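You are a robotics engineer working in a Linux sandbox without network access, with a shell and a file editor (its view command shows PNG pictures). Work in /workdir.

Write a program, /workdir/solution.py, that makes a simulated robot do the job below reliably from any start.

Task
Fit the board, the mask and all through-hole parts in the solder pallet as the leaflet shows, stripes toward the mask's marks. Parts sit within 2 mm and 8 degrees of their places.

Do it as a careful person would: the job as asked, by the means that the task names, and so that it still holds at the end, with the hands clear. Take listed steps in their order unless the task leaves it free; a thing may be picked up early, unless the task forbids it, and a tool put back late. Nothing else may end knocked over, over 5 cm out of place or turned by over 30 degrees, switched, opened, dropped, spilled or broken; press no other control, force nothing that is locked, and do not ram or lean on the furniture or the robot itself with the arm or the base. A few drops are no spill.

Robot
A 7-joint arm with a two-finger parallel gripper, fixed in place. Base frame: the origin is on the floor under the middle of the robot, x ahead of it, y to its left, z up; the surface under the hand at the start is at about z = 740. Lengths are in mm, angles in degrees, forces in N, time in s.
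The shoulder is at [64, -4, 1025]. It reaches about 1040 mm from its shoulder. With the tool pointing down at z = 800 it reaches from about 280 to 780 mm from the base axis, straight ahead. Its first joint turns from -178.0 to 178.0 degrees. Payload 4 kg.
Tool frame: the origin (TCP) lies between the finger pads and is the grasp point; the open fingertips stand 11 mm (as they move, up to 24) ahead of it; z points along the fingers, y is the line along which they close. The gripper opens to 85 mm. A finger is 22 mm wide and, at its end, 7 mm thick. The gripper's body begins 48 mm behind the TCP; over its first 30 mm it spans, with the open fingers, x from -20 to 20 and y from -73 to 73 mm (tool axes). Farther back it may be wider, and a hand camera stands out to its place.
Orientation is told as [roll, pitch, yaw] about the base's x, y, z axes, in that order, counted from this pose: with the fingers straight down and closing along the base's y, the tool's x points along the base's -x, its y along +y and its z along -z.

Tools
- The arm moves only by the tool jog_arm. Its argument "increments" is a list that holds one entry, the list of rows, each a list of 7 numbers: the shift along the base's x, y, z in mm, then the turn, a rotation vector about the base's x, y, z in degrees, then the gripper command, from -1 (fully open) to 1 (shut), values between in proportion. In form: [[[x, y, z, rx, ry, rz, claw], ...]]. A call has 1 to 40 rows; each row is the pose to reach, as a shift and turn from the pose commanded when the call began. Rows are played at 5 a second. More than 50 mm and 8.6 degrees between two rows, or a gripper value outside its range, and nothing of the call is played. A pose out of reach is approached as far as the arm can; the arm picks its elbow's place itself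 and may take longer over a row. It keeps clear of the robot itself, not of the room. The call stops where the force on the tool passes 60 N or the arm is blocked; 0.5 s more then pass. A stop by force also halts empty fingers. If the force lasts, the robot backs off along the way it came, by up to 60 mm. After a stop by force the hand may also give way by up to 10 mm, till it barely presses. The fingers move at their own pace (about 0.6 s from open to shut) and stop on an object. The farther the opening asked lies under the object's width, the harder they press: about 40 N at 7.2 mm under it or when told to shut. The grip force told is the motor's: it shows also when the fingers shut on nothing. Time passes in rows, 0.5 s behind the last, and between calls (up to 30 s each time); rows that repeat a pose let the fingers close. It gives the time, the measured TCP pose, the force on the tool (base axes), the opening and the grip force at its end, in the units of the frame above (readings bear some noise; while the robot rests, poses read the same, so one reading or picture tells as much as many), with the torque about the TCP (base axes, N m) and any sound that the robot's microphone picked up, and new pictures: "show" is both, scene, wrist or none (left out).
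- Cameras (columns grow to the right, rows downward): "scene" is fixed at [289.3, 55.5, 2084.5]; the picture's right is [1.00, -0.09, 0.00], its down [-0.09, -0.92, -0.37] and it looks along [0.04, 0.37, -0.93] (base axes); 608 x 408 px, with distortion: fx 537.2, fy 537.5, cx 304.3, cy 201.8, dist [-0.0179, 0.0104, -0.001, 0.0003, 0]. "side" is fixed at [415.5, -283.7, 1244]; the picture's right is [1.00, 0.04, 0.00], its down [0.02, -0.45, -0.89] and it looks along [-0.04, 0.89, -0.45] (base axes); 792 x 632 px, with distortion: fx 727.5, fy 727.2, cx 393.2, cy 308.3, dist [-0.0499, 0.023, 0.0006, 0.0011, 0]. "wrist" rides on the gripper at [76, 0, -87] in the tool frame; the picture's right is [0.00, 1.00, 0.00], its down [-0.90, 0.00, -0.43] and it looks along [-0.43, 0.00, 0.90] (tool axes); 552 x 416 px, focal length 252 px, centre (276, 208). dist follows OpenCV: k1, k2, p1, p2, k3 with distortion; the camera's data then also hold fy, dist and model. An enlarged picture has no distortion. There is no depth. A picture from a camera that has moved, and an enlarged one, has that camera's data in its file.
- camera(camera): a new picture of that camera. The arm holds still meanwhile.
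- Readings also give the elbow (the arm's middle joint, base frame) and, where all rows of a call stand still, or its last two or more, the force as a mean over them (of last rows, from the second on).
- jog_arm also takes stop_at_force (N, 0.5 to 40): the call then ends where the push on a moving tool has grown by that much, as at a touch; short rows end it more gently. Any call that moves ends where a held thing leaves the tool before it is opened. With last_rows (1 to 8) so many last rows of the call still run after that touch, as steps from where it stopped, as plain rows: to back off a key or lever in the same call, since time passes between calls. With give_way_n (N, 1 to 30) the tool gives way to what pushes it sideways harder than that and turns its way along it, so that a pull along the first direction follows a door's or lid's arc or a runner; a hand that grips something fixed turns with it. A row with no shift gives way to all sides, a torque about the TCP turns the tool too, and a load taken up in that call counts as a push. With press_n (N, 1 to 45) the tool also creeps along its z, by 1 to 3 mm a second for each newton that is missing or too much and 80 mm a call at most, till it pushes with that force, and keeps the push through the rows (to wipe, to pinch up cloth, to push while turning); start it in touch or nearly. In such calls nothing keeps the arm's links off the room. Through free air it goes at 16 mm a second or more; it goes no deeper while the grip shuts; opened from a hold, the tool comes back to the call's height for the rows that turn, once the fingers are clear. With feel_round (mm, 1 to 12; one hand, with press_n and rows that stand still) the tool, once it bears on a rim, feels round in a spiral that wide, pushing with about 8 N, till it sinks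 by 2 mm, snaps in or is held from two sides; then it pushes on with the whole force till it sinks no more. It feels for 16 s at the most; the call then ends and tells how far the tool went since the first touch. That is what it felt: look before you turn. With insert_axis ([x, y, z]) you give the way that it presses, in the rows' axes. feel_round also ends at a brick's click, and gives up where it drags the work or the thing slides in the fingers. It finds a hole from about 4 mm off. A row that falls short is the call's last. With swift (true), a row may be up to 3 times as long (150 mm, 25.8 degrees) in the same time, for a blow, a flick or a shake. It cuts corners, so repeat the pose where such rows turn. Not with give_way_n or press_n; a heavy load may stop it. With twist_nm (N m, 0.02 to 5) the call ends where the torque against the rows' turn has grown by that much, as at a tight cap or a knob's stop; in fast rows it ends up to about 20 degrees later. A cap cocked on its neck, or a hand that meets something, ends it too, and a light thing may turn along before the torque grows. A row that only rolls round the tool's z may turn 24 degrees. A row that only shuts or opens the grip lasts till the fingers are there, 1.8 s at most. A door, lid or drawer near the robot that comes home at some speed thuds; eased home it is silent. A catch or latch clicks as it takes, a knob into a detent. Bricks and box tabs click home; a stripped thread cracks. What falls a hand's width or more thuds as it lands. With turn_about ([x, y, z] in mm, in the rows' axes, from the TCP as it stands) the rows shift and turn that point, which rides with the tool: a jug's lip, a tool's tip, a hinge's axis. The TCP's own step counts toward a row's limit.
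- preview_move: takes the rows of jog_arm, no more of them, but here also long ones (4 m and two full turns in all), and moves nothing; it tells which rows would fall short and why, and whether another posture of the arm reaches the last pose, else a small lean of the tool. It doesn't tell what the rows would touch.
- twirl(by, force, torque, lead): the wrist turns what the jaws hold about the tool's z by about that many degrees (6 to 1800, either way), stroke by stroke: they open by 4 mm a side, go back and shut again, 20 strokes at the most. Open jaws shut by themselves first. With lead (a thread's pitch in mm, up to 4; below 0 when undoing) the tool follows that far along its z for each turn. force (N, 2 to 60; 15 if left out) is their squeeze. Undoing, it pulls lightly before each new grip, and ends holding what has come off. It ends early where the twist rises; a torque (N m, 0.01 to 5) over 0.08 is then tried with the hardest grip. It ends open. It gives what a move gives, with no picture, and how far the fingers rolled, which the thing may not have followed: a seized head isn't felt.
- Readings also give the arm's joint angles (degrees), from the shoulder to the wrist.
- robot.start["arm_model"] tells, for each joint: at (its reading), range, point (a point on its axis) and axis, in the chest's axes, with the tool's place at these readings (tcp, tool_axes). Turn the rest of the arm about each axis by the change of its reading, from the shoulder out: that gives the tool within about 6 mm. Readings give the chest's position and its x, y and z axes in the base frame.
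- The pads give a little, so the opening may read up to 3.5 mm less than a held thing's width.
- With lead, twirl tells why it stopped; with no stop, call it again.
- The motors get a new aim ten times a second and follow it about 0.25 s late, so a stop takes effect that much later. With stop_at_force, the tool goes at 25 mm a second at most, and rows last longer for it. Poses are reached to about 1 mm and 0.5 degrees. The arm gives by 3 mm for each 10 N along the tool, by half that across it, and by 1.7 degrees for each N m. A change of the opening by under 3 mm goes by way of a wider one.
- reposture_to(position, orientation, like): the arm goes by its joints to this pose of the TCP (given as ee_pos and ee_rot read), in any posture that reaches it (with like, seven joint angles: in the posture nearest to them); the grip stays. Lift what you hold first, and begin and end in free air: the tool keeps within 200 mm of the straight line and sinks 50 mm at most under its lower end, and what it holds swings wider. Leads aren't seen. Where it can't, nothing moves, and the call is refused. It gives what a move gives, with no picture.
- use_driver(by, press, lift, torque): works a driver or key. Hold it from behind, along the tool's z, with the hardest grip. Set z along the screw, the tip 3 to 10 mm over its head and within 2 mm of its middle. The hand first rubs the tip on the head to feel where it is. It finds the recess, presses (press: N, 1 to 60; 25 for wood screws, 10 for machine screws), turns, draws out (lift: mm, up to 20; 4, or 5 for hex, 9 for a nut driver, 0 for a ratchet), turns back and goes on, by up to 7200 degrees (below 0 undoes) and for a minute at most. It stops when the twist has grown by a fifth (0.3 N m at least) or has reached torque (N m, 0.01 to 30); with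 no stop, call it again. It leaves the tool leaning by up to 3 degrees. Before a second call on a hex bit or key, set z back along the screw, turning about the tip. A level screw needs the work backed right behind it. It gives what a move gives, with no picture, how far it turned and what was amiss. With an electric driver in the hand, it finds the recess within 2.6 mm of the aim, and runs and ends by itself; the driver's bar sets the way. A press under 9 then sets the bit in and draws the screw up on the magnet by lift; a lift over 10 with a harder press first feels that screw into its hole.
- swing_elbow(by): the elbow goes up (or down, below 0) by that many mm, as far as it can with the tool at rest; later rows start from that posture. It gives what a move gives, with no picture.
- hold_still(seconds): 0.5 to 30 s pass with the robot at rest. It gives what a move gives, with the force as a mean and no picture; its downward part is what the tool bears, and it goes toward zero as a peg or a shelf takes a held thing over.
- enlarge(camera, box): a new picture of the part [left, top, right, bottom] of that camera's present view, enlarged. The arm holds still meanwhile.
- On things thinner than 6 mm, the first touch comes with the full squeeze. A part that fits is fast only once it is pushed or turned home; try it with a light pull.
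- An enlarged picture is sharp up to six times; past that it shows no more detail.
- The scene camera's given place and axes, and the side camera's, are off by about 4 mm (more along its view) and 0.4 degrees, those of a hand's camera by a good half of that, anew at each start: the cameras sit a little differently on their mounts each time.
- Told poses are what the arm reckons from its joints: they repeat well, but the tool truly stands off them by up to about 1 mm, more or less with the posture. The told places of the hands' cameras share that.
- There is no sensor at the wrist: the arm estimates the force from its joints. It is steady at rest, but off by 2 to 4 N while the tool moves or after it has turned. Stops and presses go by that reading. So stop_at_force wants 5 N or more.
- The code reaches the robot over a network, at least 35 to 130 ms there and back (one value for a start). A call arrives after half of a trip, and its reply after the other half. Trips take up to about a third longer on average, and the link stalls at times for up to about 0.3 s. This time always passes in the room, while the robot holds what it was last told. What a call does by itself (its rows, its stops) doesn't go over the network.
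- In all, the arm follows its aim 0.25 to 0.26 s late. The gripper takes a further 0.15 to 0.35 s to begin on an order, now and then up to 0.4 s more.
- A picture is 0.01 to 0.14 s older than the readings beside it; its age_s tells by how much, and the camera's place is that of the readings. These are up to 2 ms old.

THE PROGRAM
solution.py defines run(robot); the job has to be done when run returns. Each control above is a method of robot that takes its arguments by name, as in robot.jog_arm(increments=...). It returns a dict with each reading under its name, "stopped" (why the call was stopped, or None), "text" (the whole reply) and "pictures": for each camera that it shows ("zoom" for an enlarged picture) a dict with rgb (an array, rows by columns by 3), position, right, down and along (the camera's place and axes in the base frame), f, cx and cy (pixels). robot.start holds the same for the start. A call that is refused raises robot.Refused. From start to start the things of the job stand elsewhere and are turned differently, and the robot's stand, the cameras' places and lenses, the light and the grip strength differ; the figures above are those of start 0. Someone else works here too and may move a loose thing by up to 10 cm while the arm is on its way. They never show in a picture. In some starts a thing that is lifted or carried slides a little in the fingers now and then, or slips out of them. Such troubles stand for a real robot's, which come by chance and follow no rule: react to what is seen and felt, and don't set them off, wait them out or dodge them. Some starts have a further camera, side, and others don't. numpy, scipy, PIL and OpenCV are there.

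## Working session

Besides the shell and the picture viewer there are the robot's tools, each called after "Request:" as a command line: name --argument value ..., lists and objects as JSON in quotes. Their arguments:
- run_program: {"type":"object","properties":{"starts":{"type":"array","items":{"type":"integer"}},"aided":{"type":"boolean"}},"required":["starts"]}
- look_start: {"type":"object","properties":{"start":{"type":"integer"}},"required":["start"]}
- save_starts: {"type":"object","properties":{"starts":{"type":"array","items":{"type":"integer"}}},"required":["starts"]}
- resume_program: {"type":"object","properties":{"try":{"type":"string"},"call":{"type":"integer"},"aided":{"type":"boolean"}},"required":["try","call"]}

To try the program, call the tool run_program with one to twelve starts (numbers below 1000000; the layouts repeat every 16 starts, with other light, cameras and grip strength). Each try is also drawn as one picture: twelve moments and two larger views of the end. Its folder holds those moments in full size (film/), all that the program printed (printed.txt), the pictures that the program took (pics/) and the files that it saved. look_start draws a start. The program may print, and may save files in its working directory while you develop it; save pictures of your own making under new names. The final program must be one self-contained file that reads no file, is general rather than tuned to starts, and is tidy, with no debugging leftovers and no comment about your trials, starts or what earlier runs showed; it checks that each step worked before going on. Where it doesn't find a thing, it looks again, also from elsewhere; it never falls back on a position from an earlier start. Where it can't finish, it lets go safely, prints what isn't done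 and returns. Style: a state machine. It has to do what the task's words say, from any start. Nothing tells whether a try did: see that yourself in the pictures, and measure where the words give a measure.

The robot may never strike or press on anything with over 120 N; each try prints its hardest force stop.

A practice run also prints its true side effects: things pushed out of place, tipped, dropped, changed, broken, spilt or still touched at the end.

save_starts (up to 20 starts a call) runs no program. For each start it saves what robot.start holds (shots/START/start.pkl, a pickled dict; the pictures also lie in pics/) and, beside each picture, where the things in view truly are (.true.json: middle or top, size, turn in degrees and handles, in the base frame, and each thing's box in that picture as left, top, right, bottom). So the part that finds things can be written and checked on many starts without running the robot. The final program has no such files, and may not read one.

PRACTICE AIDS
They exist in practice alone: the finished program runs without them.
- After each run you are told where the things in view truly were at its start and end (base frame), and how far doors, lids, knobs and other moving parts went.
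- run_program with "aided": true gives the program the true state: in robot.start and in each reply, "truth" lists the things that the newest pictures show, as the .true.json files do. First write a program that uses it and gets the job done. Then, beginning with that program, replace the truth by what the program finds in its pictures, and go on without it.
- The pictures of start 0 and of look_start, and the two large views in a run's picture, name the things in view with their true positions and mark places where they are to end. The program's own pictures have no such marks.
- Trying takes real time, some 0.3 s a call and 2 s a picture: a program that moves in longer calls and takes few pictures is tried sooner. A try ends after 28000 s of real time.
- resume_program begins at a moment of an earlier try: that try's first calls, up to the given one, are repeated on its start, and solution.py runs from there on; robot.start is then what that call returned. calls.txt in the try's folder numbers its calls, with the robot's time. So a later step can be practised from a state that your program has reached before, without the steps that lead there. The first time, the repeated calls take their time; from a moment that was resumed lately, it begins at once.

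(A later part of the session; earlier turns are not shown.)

View /workdir/v/a.png

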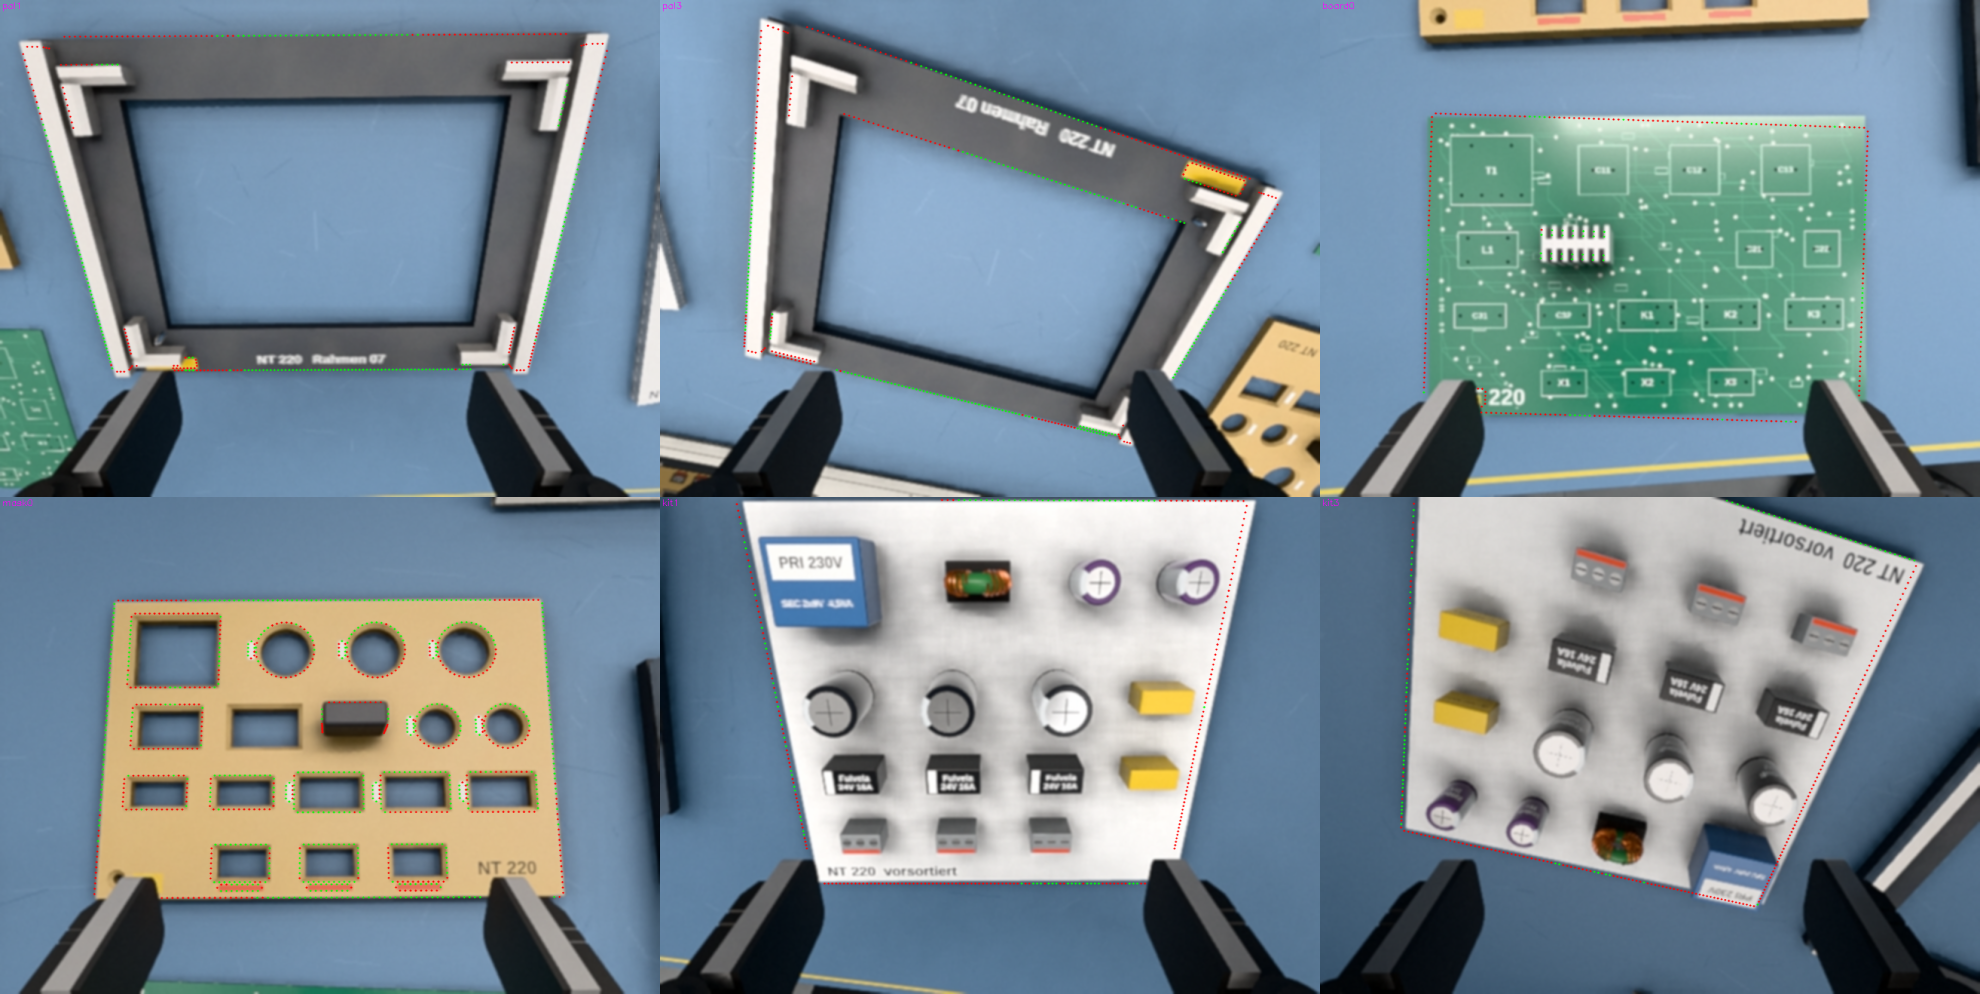

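View /workdir/v/b.png

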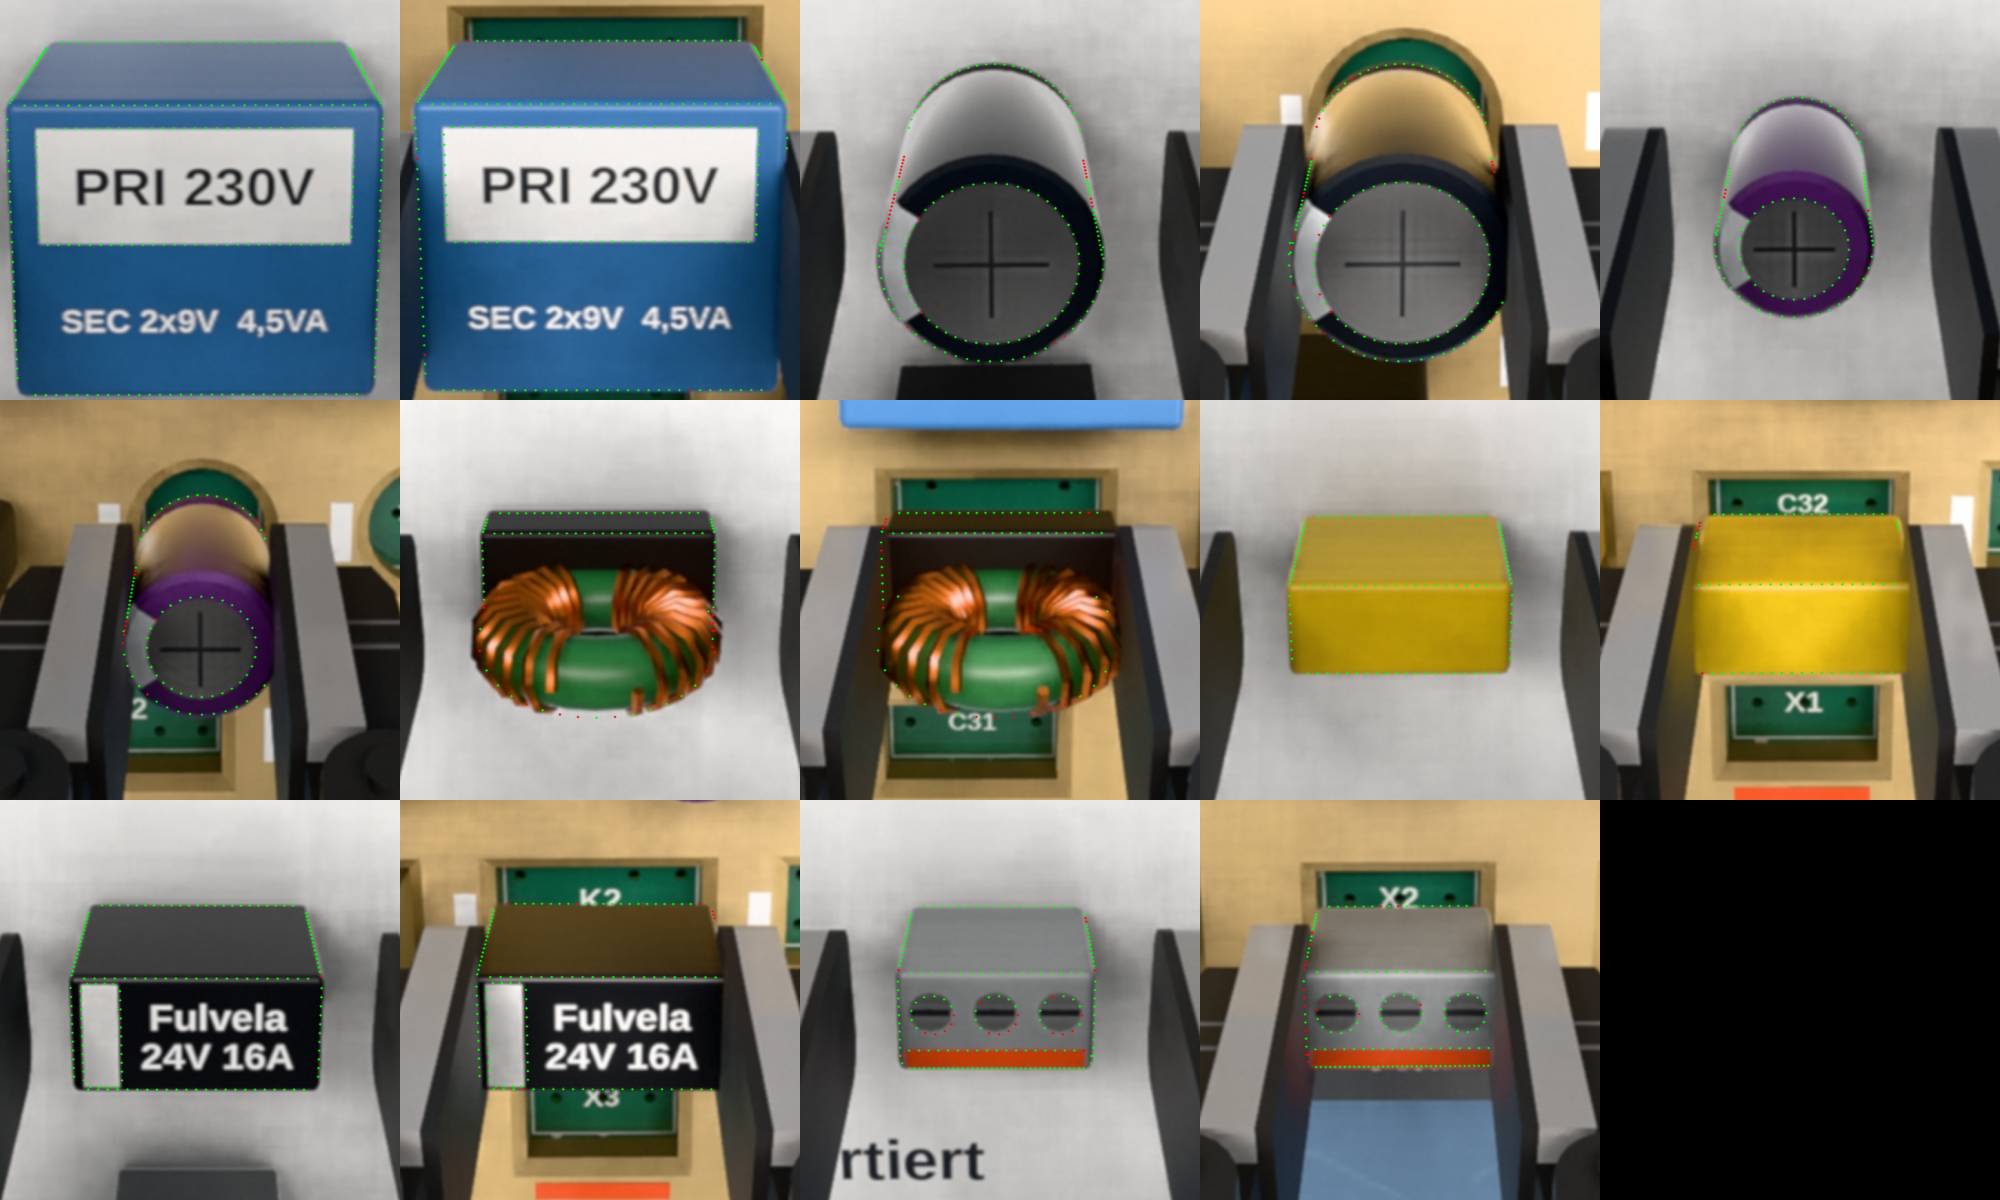

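```bash
cd /workdir && ls -la . src runs v | head -120 && cat src/a_geometry.py src/b_shapes.py
```

```text
.:
total 92
drwxr-xr-x  8 agent agent 4096 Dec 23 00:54 .
drwxr-xr-x 22 root  root  4096 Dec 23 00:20 ..
-rw-r--r--  1 agent agent 2712 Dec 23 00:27 base.py
-rw-r--r--  1 agent agent 1545 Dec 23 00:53 dev.py
-rw-r--r--  1 agent agent  281 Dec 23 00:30 m1.py
-rw-r--r--  1 agent agent  561 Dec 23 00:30 m2.py
-rw-r--r--  1 agent agent 2987 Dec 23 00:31 m3.py
-rw-r--r--  1 agent agent  449 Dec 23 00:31 m4.py
-rw-r--r--  1 agent agent 4142 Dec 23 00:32 m5.py
-rw-r--r--  1 agent agent  538 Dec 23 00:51 m6.py
-rw-r--r--  1 agent agent 3461 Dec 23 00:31 meas.py
-rw-r--r--  1 agent agent  492 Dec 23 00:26 mont.py
-rw-r--r--  1 agent agent  543 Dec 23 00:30 mp.py
drwxr-xr-x  2 agent agent 4096 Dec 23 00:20 pics
drwxr-xr-x  6 agent agent 4096 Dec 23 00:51 runs
drwxr-xr-x 18 agent agent 4096 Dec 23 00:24 shots
-rw-r--r--  1 agent agent 3307 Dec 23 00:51 solution.py
drwxr-xr-x  2 agent agent 4096 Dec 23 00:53 src
drwxr-xr-x  3 agent agent 4096 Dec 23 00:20 start0
-rw-r--r--  1 agent agent  650 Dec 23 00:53 t1.py
-rw-r--r--  1 agent agent 1111 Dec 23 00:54 t2.py
drwxr-xr-x  2 agent agent 4096 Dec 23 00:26 v

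runs:
total 24
drwxr-xr-x 6 agent agent 4096 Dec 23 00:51 .
drwxr-xr-x 8 agent agent 4096 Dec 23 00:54 ..
drwxr-xr-x 4 agent agent 4096 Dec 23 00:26 002_start0
drwxr-xr-x 4 agent agent 4096 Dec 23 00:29 003_start0
drwxr-xr-x 4 agent agent 4096 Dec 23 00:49 004_start0
drwxr-xr-x 4 agent agent 4096 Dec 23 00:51 005_start0

src:
total 40
drwxr-xr-x 2 agent agent  4096 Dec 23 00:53 .
drwxr-xr-x 8 agent agent  4096 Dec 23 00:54 ..
-rw-r--r-- 1 agent agent  2142 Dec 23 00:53 a_geometry.py
-rw-r--r-- 1 agent agent 14897 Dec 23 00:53 b_shapes.py
-rw-r--r-- 1 agent agent  9088 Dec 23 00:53 c_vision.py

v:
total 17296
drwxr-xr-x 2 agent agent    4096 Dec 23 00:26 .
drwxr-xr-x 8 agent agent    4096 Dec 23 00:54 ..
-rw-r--r-- 1 agent agent 2157543 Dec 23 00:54 a.png
-rw-r--r-- 1 agent agent 4562664 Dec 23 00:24 all_scene.png
-rw-r--r-- 1 agent agent 4467345 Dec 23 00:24 all_side.png
-rw-r--r-- 1 agent agent 4179683 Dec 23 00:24 all_wrist.png
-rw-r--r-- 1 agent agent 2327419 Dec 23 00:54 b.png
"""Fits the power board, its placing mask and the through-hole parts in the solder pallet.

Lengths are in mm and angles in degrees. A pose is a 4 x 4 matrix. A thing's own frame has its
origin in the middle of its underside, x along its length and z up.
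"""
from dataclasses import dataclass
from itertools import product

import cv2
import numpy as np
from scipy.optimize import least_squares
from scipy.spatial.transform import Rotation

# ---------------------------------------------------------------- poses

X, Y, Z = np.eye(3)


def pose(shift=(0, 0, 0), turn=(0, 0, 0)):
    m = np.eye(4)
    m[:3, :3] = cv2.Rodrigues(np.radians(np.asarray(turn, float)))[0]
    m[:3, 3] = shift
    return m


def inverse(m):
    return np.linalg.inv(m)


def apply(m, points):
    return np.asarray(points, float) @ m[:3, :3].T + m[:3, 3]


def turn_of(m):
    return Rotation.from_matrix(m[:3, :3]).as_rotvec(degrees=True)


def yaw_of(m):
    return np.degrees(np.arctan2(m[1, 0] - m[0, 1], m[0, 0] + m[1, 1]))


def tilt_of(m):
    return np.degrees(np.arccos(np.clip(m[2, 2], -1, 1)))


def levelled(m, z=None):
    return pose((m[0, 3], m[1, 3], m[2, 3] if z is None else z), yaw_of(m) * Z)


def raised(m, by):
    return pose(by * Z) @ m


def turned(m, turn, about):
    """The pose turned about a point; both are told in the frame that the pose is told in."""
    return pose(about, turn) @ pose(-np.asarray(about)) @ m


def apart(a, b):
    """Distance and angle between two poses."""
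    return norm(a[:3, 3] - b[:3, 3]), norm(turn_of(inverse(a) @ b))


def wrapped(angle, period=360):
    return (angle + period / 2) % period - period / 2


def norm(v):
    return np.linalg.norm(v, axis=-1)


def unit(v):
    return v / np.maximum(norm(v), 1e-9)[..., None]


def dot(a, b):
    return (a * b).sum(-1)


def heading(angle):
    a = np.radians(np.asarray(angle, float))
    return np.stack([np.cos(a), np.sin(a), 0 * a], -1)


def spread(half, step):
    n = int(round(half / step))
    return np.arange(-n, n + 1) * float(step)


def lattice(*axes):
    return np.stack(np.meshgrid(*axes, indexing="ij"), -1).reshape(-1, len(axes))


# ---------------------------------------------------------------- what the things look like

BENCH, WHITE, BLACK, SLATE = (105, 140, 180), (228, 226, 224), (38, 38, 40), (72, 72, 76)
GREEN, BEIGE, YELLOW, RED = (60, 145, 105), (222, 188, 122), (222, 186, 45), (232, 90, 60)
BLUE, PURPLE, GREY, COPPER = (52, 105, 165), (92, 48, 118), (135, 137, 140), (115, 78, 35)
METAL = (175, 175, 175)


class Shape:
    """A thing's edges, coloured surface spots and solids, in its own frame.

    An edge sample holds: point, tangent, the direction midway between its two faces' normals,
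    half the angle between these, the radius of its rounding, and its weight as a crease.
    """

    def __init__(self, size, step):
        self.size = np.array(size, float)
        self.middle = self.size[2] / 2 * Z
        self.step = step
        self.edges = np.zeros((0, 12))
        self.spots = np.zeros((0, 9))
        self.solids = []
        self.plan = []
        self.handle = None
        self.pins = np.zeros((0, 3))
        self.stripe = None
        self.round = False

    def add_edges(self, points, tangents, outward, half, radius, crease):
        n = len(points)
        columns = [np.broadcast_to(v, (n, 3)) for v in (points, tangents, outward)]
        rest = np.tile([np.radians(half), radius, crease], (n, 1))
        self.edges = np.vstack([self.edges, np.hstack(columns + [rest])])

    def add_spots(self, points, normals, colour):
        columns = [np.broadcast_to(v, (len(points), 3)) for v in (points, normals, colour)]
        self.spots = np.vstack([self.spots, np.hstack(columns)])

    def line(self, a, b, outward, half=0, radius=0, crease=1):
        a, b = np.array(a, float), np.array(b, float)
        n = max(1, int(round(norm(b - a) / self.step)))
        points = a + (b - a) * ((np.arange(n) + 0.75) / (n + 0.5))[:, None]
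        self.add_edges(points, unit(b - a), unit(outward), half, radius, crease)

    def circle(self, x, y, z, r, slope=90, half=0, radius=0, crease=1):
        n = max(8, int(2 * np.pi * r / self.step))
        out = heading(np.arange(n) * 360 / n)
        outward = out * np.cos(np.radians(slope)) + Z * np.sin(np.radians(slope))
        self.add_edges((x, y, z) + r * out, np.cross(Z, out), outward, half, radius, crease)

    def frame(self, x, y, z, length, width, slope=90, half=0, crease=1):
        for out in (X, Y, -X, -Y):
            middle = (x, y, z) + out * (length / 2, width / 2, 0)
            along = np.cross(Z, out) * (length / 2, width / 2, 0)
            outward = out * np.cos(np.radians(slope)) + Z * np.sin(np.radians(slope))
            self.line(middle - along, middle + along, outward, half, 0, crease)

    def patch(self, middle, size):
        counts = np.maximum(1, np.round(np.array(size) / (2 * self.step))).astype(int)
        return middle + lattice(*[((np.arange(n) + 1) / (n + 1) - 0.5) * s
                                  for n, s in zip(counts, size)])

    def erase(self, x, y, z, length, width):
        inside = abs(self.spots[:, :3] - (x, y, z)) < (length / 2 + 1, width / 2 + 1, 1)
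        self.spots = self.spots[~inside.all(1)]

    def mark(self, x, y, z, length, width, colour):
        self.frame(x, y, z, length, width)
        self.erase(x, y, z, length, width)
        points = self.patch((x, y, z), (length, width, 0))
        self.add_spots(points, Z, colour)
        self.plan.append((x, y, length, width, False, colour))
        return points

    def block(self, x, y, z, size, colour, radius=0, crease=0.4, feet=True):
        half = np.array(size) / 2
        middle = np.array([x, y, z + half[2]])
        for i, j, k in ((0, 1, 2), (1, 2, 0), (2, 0, 1)):
            along, u, v = np.eye(3)[[i, j, k]]
            for s, t in product((-1, 1), repeat=2):
                out = s * u + t * v
                if feet or out[2] >= 0:
                    at, run = middle + out * (half - radius), along * (half - radius)
                    self.line(at - run, at + run, out, 45, radius, crease)
            for s in (-1, 1):
                self.add_spots(self.patch(middle + s * along * half, (u + v) * size), s * along, colour)
        self.solids.append((middle, half, False))
        self.plan.append((x, y, size[0], size[1], False, colour))
        return self.solids[-1]

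    def pinned(self, places):
        self.pins = np.array([(x, y, -PIN) for x, y in places])
        return self

    def top_view(self, pixel, margin=14):
        """The thing on the bench, seen from above: rows run along y, columns along x."""
        cells = 2 * np.ceil((self.size[:2] / 2 + margin) / pixel).astype(int) + 1
        x, y = np.meshgrid(*[(np.arange(3 * n) - (3 * n - 1) / 2) * pixel / 3 for n in cells])
        image = np.empty(x.shape + (3,), np.float32)
        image[:] = BENCH
        for cx, cy, length, width, is_round, colour in self.plan:
            u, v = abs(x - cx) / (length / 2), abs(y - cy) / (width / 2)
            image[(np.hypot(u, v) if is_round else np.maximum(u, v)) < 1] = colour
        return cv2.resize(image, tuple(map(int, cells)), interpolation=cv2.INTER_AREA)

    def distance(self, points):
        """How far these points lie outside the solids (below zero: inside)."""
        nearest = np.full(points.shape[:-1], np.inf)
        for middle, half, is_round in self.solids:
            d = abs(points - middle)
            d = np.stack([norm(d[..., :2]), d[..., 2]], -1) - half[1:] if is_round else d - half
            nearest = np.minimum(nearest, norm(np.maximum(d, 0)) + np.minimum(d.max(-1), 0))
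        return nearest

    def hides(self, points, eye, margin):
        """Which of the points lie behind a solid, grown by the margin, as seen from the eye."""
        hidden = np.zeros(len(points), bool)
        ray = eye - points + 1e-9
        for middle, half, is_round in self.solids:
            start, grown = points - middle, np.maximum(half + margin, 0.05)
            a, b = (-grown - start) / ray, (grown - start) / ray
            enter, leave = np.minimum(a, b).max(1), np.maximum(a, b).min(1)
            if is_round:
                speed = dot(ray[:, :2], ray[:, :2])
                nearest = -dot(start[:, :2], ray[:, :2]) / speed
                miss = norm(start[:, :2] + nearest[:, None] * ray[:, :2])
                chord = np.sqrt(np.maximum(grown[0] ** 2 - miss ** 2, 0) / speed)
                enter, leave = np.maximum(enter, nearest - chord), np.minimum(leave, nearest + chord)
            hidden |= np.maximum(enter, 0) < np.minimum(leave, 1)
        return hidden


PIN = 3.8
PALLET_TOP, BOARD_TOP, MASK_TOP, TRAY_TOP, GUIDES = 10.0, 1.6, 8.0, 9.0, 13.0
HEAT_SINK = (-32, 8)

# The leaflet's steps 4 to 10: kind of part, its slot in the tray, its window in the mask.
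LEAFLET = [
    ("transformer", (-79, 72), (-78, 48)),
    ("large capacitor", (-79, 18), (-22, 48)),
    ("large capacitor", (-25, 18), (24, 48)),
    ("large capacitor", (29, 18), (70, 48)),
    ("purple capacitor", (41, 72), (54, 8)),
    ("purple capacitor", (83, 72), (88, 8)),
    ("ring choke", (-11, 72), (-80, 8)),
    ("film capacitor", (81, 18), (-84, -25)),
    ("film capacitor", (81, -24), (-42, -25)),
    ("relay", (-79, -24), (0, -25)),
    ("relay", (-25, -24), (84, -25)),
    ("relay", (29, -24), (42, -25)),
    ("screw terminal", (-79, -64), (-42, -59)),
    ("screw terminal", (-25, -64), (0, -59)),
    ("screw terminal", (29, -64), (42, -59)),
]


def box_part(size, colour, radius):
    shape = Shape(size, 1.2)
    shape.handle = shape.block(0, 0, 0, size, colour, radius)
    return shape


def transformer():
    shape = box_part((41, 35, 30), BLUE, 1.2)
    shape.stripe = shape.mark(0, 8, 30.1, 34.4, 13.4, WHITE)
    return shape.pinned([(-15, -10), (15, -10), (-10, 10), (10, 10)])


def relay():
    shape = box_part((29, 15, 22), BLACK, 0.8)
    shape.erase(2, 0, 22, 18, 8)
    shape.stripe = shape.mark(-11, 0, 22.1, 4.5, 13.4, WHITE)
    return shape.pinned(product((-11, 11), (-3.8, 3.8)))


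def screw_terminal():
    shape = box_part((23, 13, 20), GREY, 0.8)
    shape.erase(0, 1, 20, 22, 4)
    shape.stripe = shape.mark(0, -4.9, 20.1, 22.4, 2.4, RED)
    front = shape.spots[:, 4] < -0.5
    shape.spots = shape.spots[~(front & (abs(shape.spots[:, 2] - 12) < 5))]
    for x in (-7.5, 0, 7.5):
        shape.circle(x, 1, 20.2, 2.5, crease=0.5)
        shape.add_spots([(x, -6.5, 11), (x, -6.5, 13)], -Y, BLACK)
    return shape.pinned([(-7.5, 0), (7.5, 0)])


def capacitor(radius, height, lid, colour, pitch):
    shape = Shape((2 * radius, 2 * radius, height), 1.2)
    shape.round, shape.lid = True, lid
    shape.handle = (shape.middle, shape.size / 2, True)
    shape.solids.append(shape.handle)
    shape.circle(0, 0, height - 1.2, radius - 1.2, 45, 45, 1.2, 0)
    shape.circle(0, 0, 0.8, radius - 0.8, -45, 45, 0.8, 0)
    shape.circle(0, 0, height + 0.1, lid)
    for out in (X, Y, -X, -Y):
        shape.line(4 * Z, (height - 2) * Z, out, 45, radius, 0)
    for angle in range(0, 360, 20):
        out, shade = heading(angle), WHITE if abs(angle - 180) < 30 else colour
        shape.add_spots(radius * out + np.linspace(5, height - 3, 6)[:, None] * Z, out, shade)
        shape.add_spots([(lid + 1.2) * out + height * Z], Z, shade)
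        shape.add_spots([0.7 * lid * heading(angle + 7) + height * Z], Z, METAL)
    shape.stripe = (lid + 1.2) * heading(180 + spread(20, 5)) + height * Z
    return shape.pinned([(-pitch / 2, 0), (pitch / 2, 0)])


def ring_choke():
    shape = Shape((30, 18, 33.5), 1.2)
    shape.block(0, 0, 0, (30, 18, 8), BLACK, 0.8)
    hub = 19 * Z
    out = heading(np.arange(-20, 201, 10))[:, [0, 2, 1]]
    shape.add_edges(hub + 9.5 * out, np.cross(Y, out), out, 89, 4.6, 0)
    for normal in (out, unit(out + 2 * Y), unit(out - 2 * Y)):
        bare = (abs(out[:, 0]) < 0.3)[:, None]
        shape.add_spots(hub + 9.5 * out + 4.6 * normal, normal, np.where(bare, (55, 115, 65), COPPER))
    shape.solids += [(hub, np.array(half), False) for half in ((14, 3, 4), (10, 4.5, 10), (4, 3, 14))]
    shape.handle = (np.array([0, 0, 15.5]), np.array([14.5, 5, 6.5]), False)
    return shape.pinned(product((-10, 10), (-6, 6)))


PARTS = {
    "transformer": transformer(),
    "large capacitor": capacitor(12.5, 36, 9.7, BLACK, 10),
    "purple capacitor": capacitor(9, 28, 6.2, PURPLE, 7.5),
    "ring choke": ring_choke(),
    "film capacitor": box_part((26, 12, 21), YELLOW, 1.0).pinned([(-11, 0), (11, 0)]),
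    "relay": relay(),
    "screw terminal": screw_terminal(),
}


def pallet():
    shape = Shape((270, 190, PALLET_TOP), 2.5)
    top = PALLET_TOP
    shape.plan += [(0, 0, 270, 190, False, SLATE), (0, 3, 196, 132, False, BENCH)]
    shape.frame(0, 3, top, 196, 132, 135, 45, 0)
    shape.mark(-100.2, -89, top, 34.8, 8.4, YELLOW)
    for s, inner in ((-1, 63), (1, 69)):
        shape.line((-120, 95 * s, top), (120, 95 * s, top), s * Y + Z, 45, 0, 0)
        shape.solids.append((np.array([0, s * (95 + inner) / 2, top / 2]),
                             np.array([135, (95 - inner) / 2, top / 2]), False))
        shape.solids.append((np.array([116.5 * s, 0, top / 2]), np.array([18.5, 95, top / 2]), False))
        shape.block(129.5 * s, 0, top, (10, 180, 9), WHITE, 1.0, 0, feet=False)
        for t in (-1, 1):
            x, y, z = 117.3 * s, 82.3 * t, top + GUIDES
            shape.line((x, 54 * t, z), (x, 75 * t, z), s * X + Z, 45, 0, 0)
            shape.line((88 * s, y, z), (x, y, z), t * Y + Z, 45, 0, 0)
            for cx, cy, length, width in ((113.8, 64.3, 7, 22), (102.6, 78.8, 29.4, 7)):
                shape.plan.append((cx * s, cy * t, length, width, False, WHITE))
                shape.solids.append((np.array([cx * s, cy * t, top + GUIDES / 2]),
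                                     np.array([length, width, GUIDES]) / 2, False))
    return shape


def board():
    shape = Shape((220, 150, BOARD_TOP), 2.5)
    shape.block(0, 0, 0, shape.size, GREEN, 0, 0.5, feet=False)
    shape.mark(-86, -67.5, BOARD_TOP + 0.1, 14, 9, YELLOW)
    for fin in spread(14, 14 / 3):
        for side in (-1, 1):
            for a, b in ((-8, -2.5), (2.5, 8)):
                x = HEAT_SINK[0] + fin + side
                shape.line((x, HEAT_SINK[1] + a, 27.6), (x, HEAT_SINK[1] + b, 27.6), Z + side * X, 45, 0, 0)
    shape.handle = (np.array([*HEAT_SINK, 14.6]), np.array([15, 8, 13]), False)
    shape.solids.append(shape.handle)
    shape.plan.append((*HEAT_SINK, 30, 16, False, METAL))
    return shape


def mask():
    shape = Shape((220, 150, MASK_TOP), 2.5)
    top = MASK_TOP
    shape.block(0, 0, 0, shape.size, BEIGE, 0, 0.5, feet=False)
    shape.plan.append((*HEAT_SINK, 34, 20, False, BENCH))
    for kind, _, (x, y) in LEAFLET:
        part = PARTS[kind]
        length, width = part.size[:2]
        shape.plan.append((x, y, length, width, part.round, BENCH))
        shape.erase(x, y, top, length + 5, width + 5)
        if part.round:
            shape.circle(x, y, top, length / 2 + 2.3, crease=0.6)
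        else:
            shape.frame(x, y, top, length + 4.6, width + 4.6, crease=0.6)
        if part.round or kind == "relay":
            shape.mark(x - length / 2 - 4.6, y, top + 0.1, 3.2, 9.2, WHITE)
        if kind == "screw terminal":
            shape.mark(x, -70.4, top + 0.1, 21, 3, RED)
    shape.handle = shape.block(12, 8, top, (30, 11, 20), BLACK, 1.5, 0, feet=False)
    return shape


def tray():
    shape = Shape((227, 211, TRAY_TOP), 2.5)
    shape.block(0, 0, 0, shape.size, WHITE, 0, 0.7, feet=False)
    for kind, (x, y), _ in LEAFLET:
        part = PARTS[kind]
        shape.plan.append((x, y, *part.size[:2] + 4, part.round, (part.spots[:, 6:].mean(0) + WHITE) / 2))
    return shape


PLATES = {"pallet": pallet(), "board": board(), "mask": mask(), "tray": tray()}

# ---------------------------------------------------------------- the hand

OPEN = 85.0
DOWN = np.diag([-1.0, 1, -1, 1])


def fingertip(opening):
    """How far the fingertips stand ahead of the TCP."""
    return np.sqrt(57.15 ** 2 - (opening / 2 - 5.3) ** 2) - 32.6


def hand_shape(opening):
    """The gripper with its camera, as boxes in the tool frame."""
    tip, y = fingertip(opening), opening / 2
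    boxes = [((-20, -40, -100), (20, 40, -49)), ((-38, -38, -300), (38, 38, -98)),
             ((-54, -22, -124), (-30, 22, -82)), ((66, -16, -120), (104, 16, -88))]
    for s in (-1, 1):
        for half, inner, outer, front, back in ((11, 0, 7, 0, 38), (7.5, 7, 12.3, 6.5, 9), (7.5, 7, 13.4, 9, 40),
                                                (14, 0, 14, 39, 58), (14, 14, 32, 44, 60), (20, -5, 42, 60, 80)):
            boxes.append(((-half, s * (y + inner), tip - back), (half, s * min(y + outer, 76), tip - front)))
        boxes.append(((-14, s * 20, -90), (14, s * 74, -55)))
    shape = Shape((0, 0, 0), 1)
    shape.solids = [((a + b) / 2, abs(a - b) / 2, False) for a, b in np.array(boxes, float)]
    return shape
```

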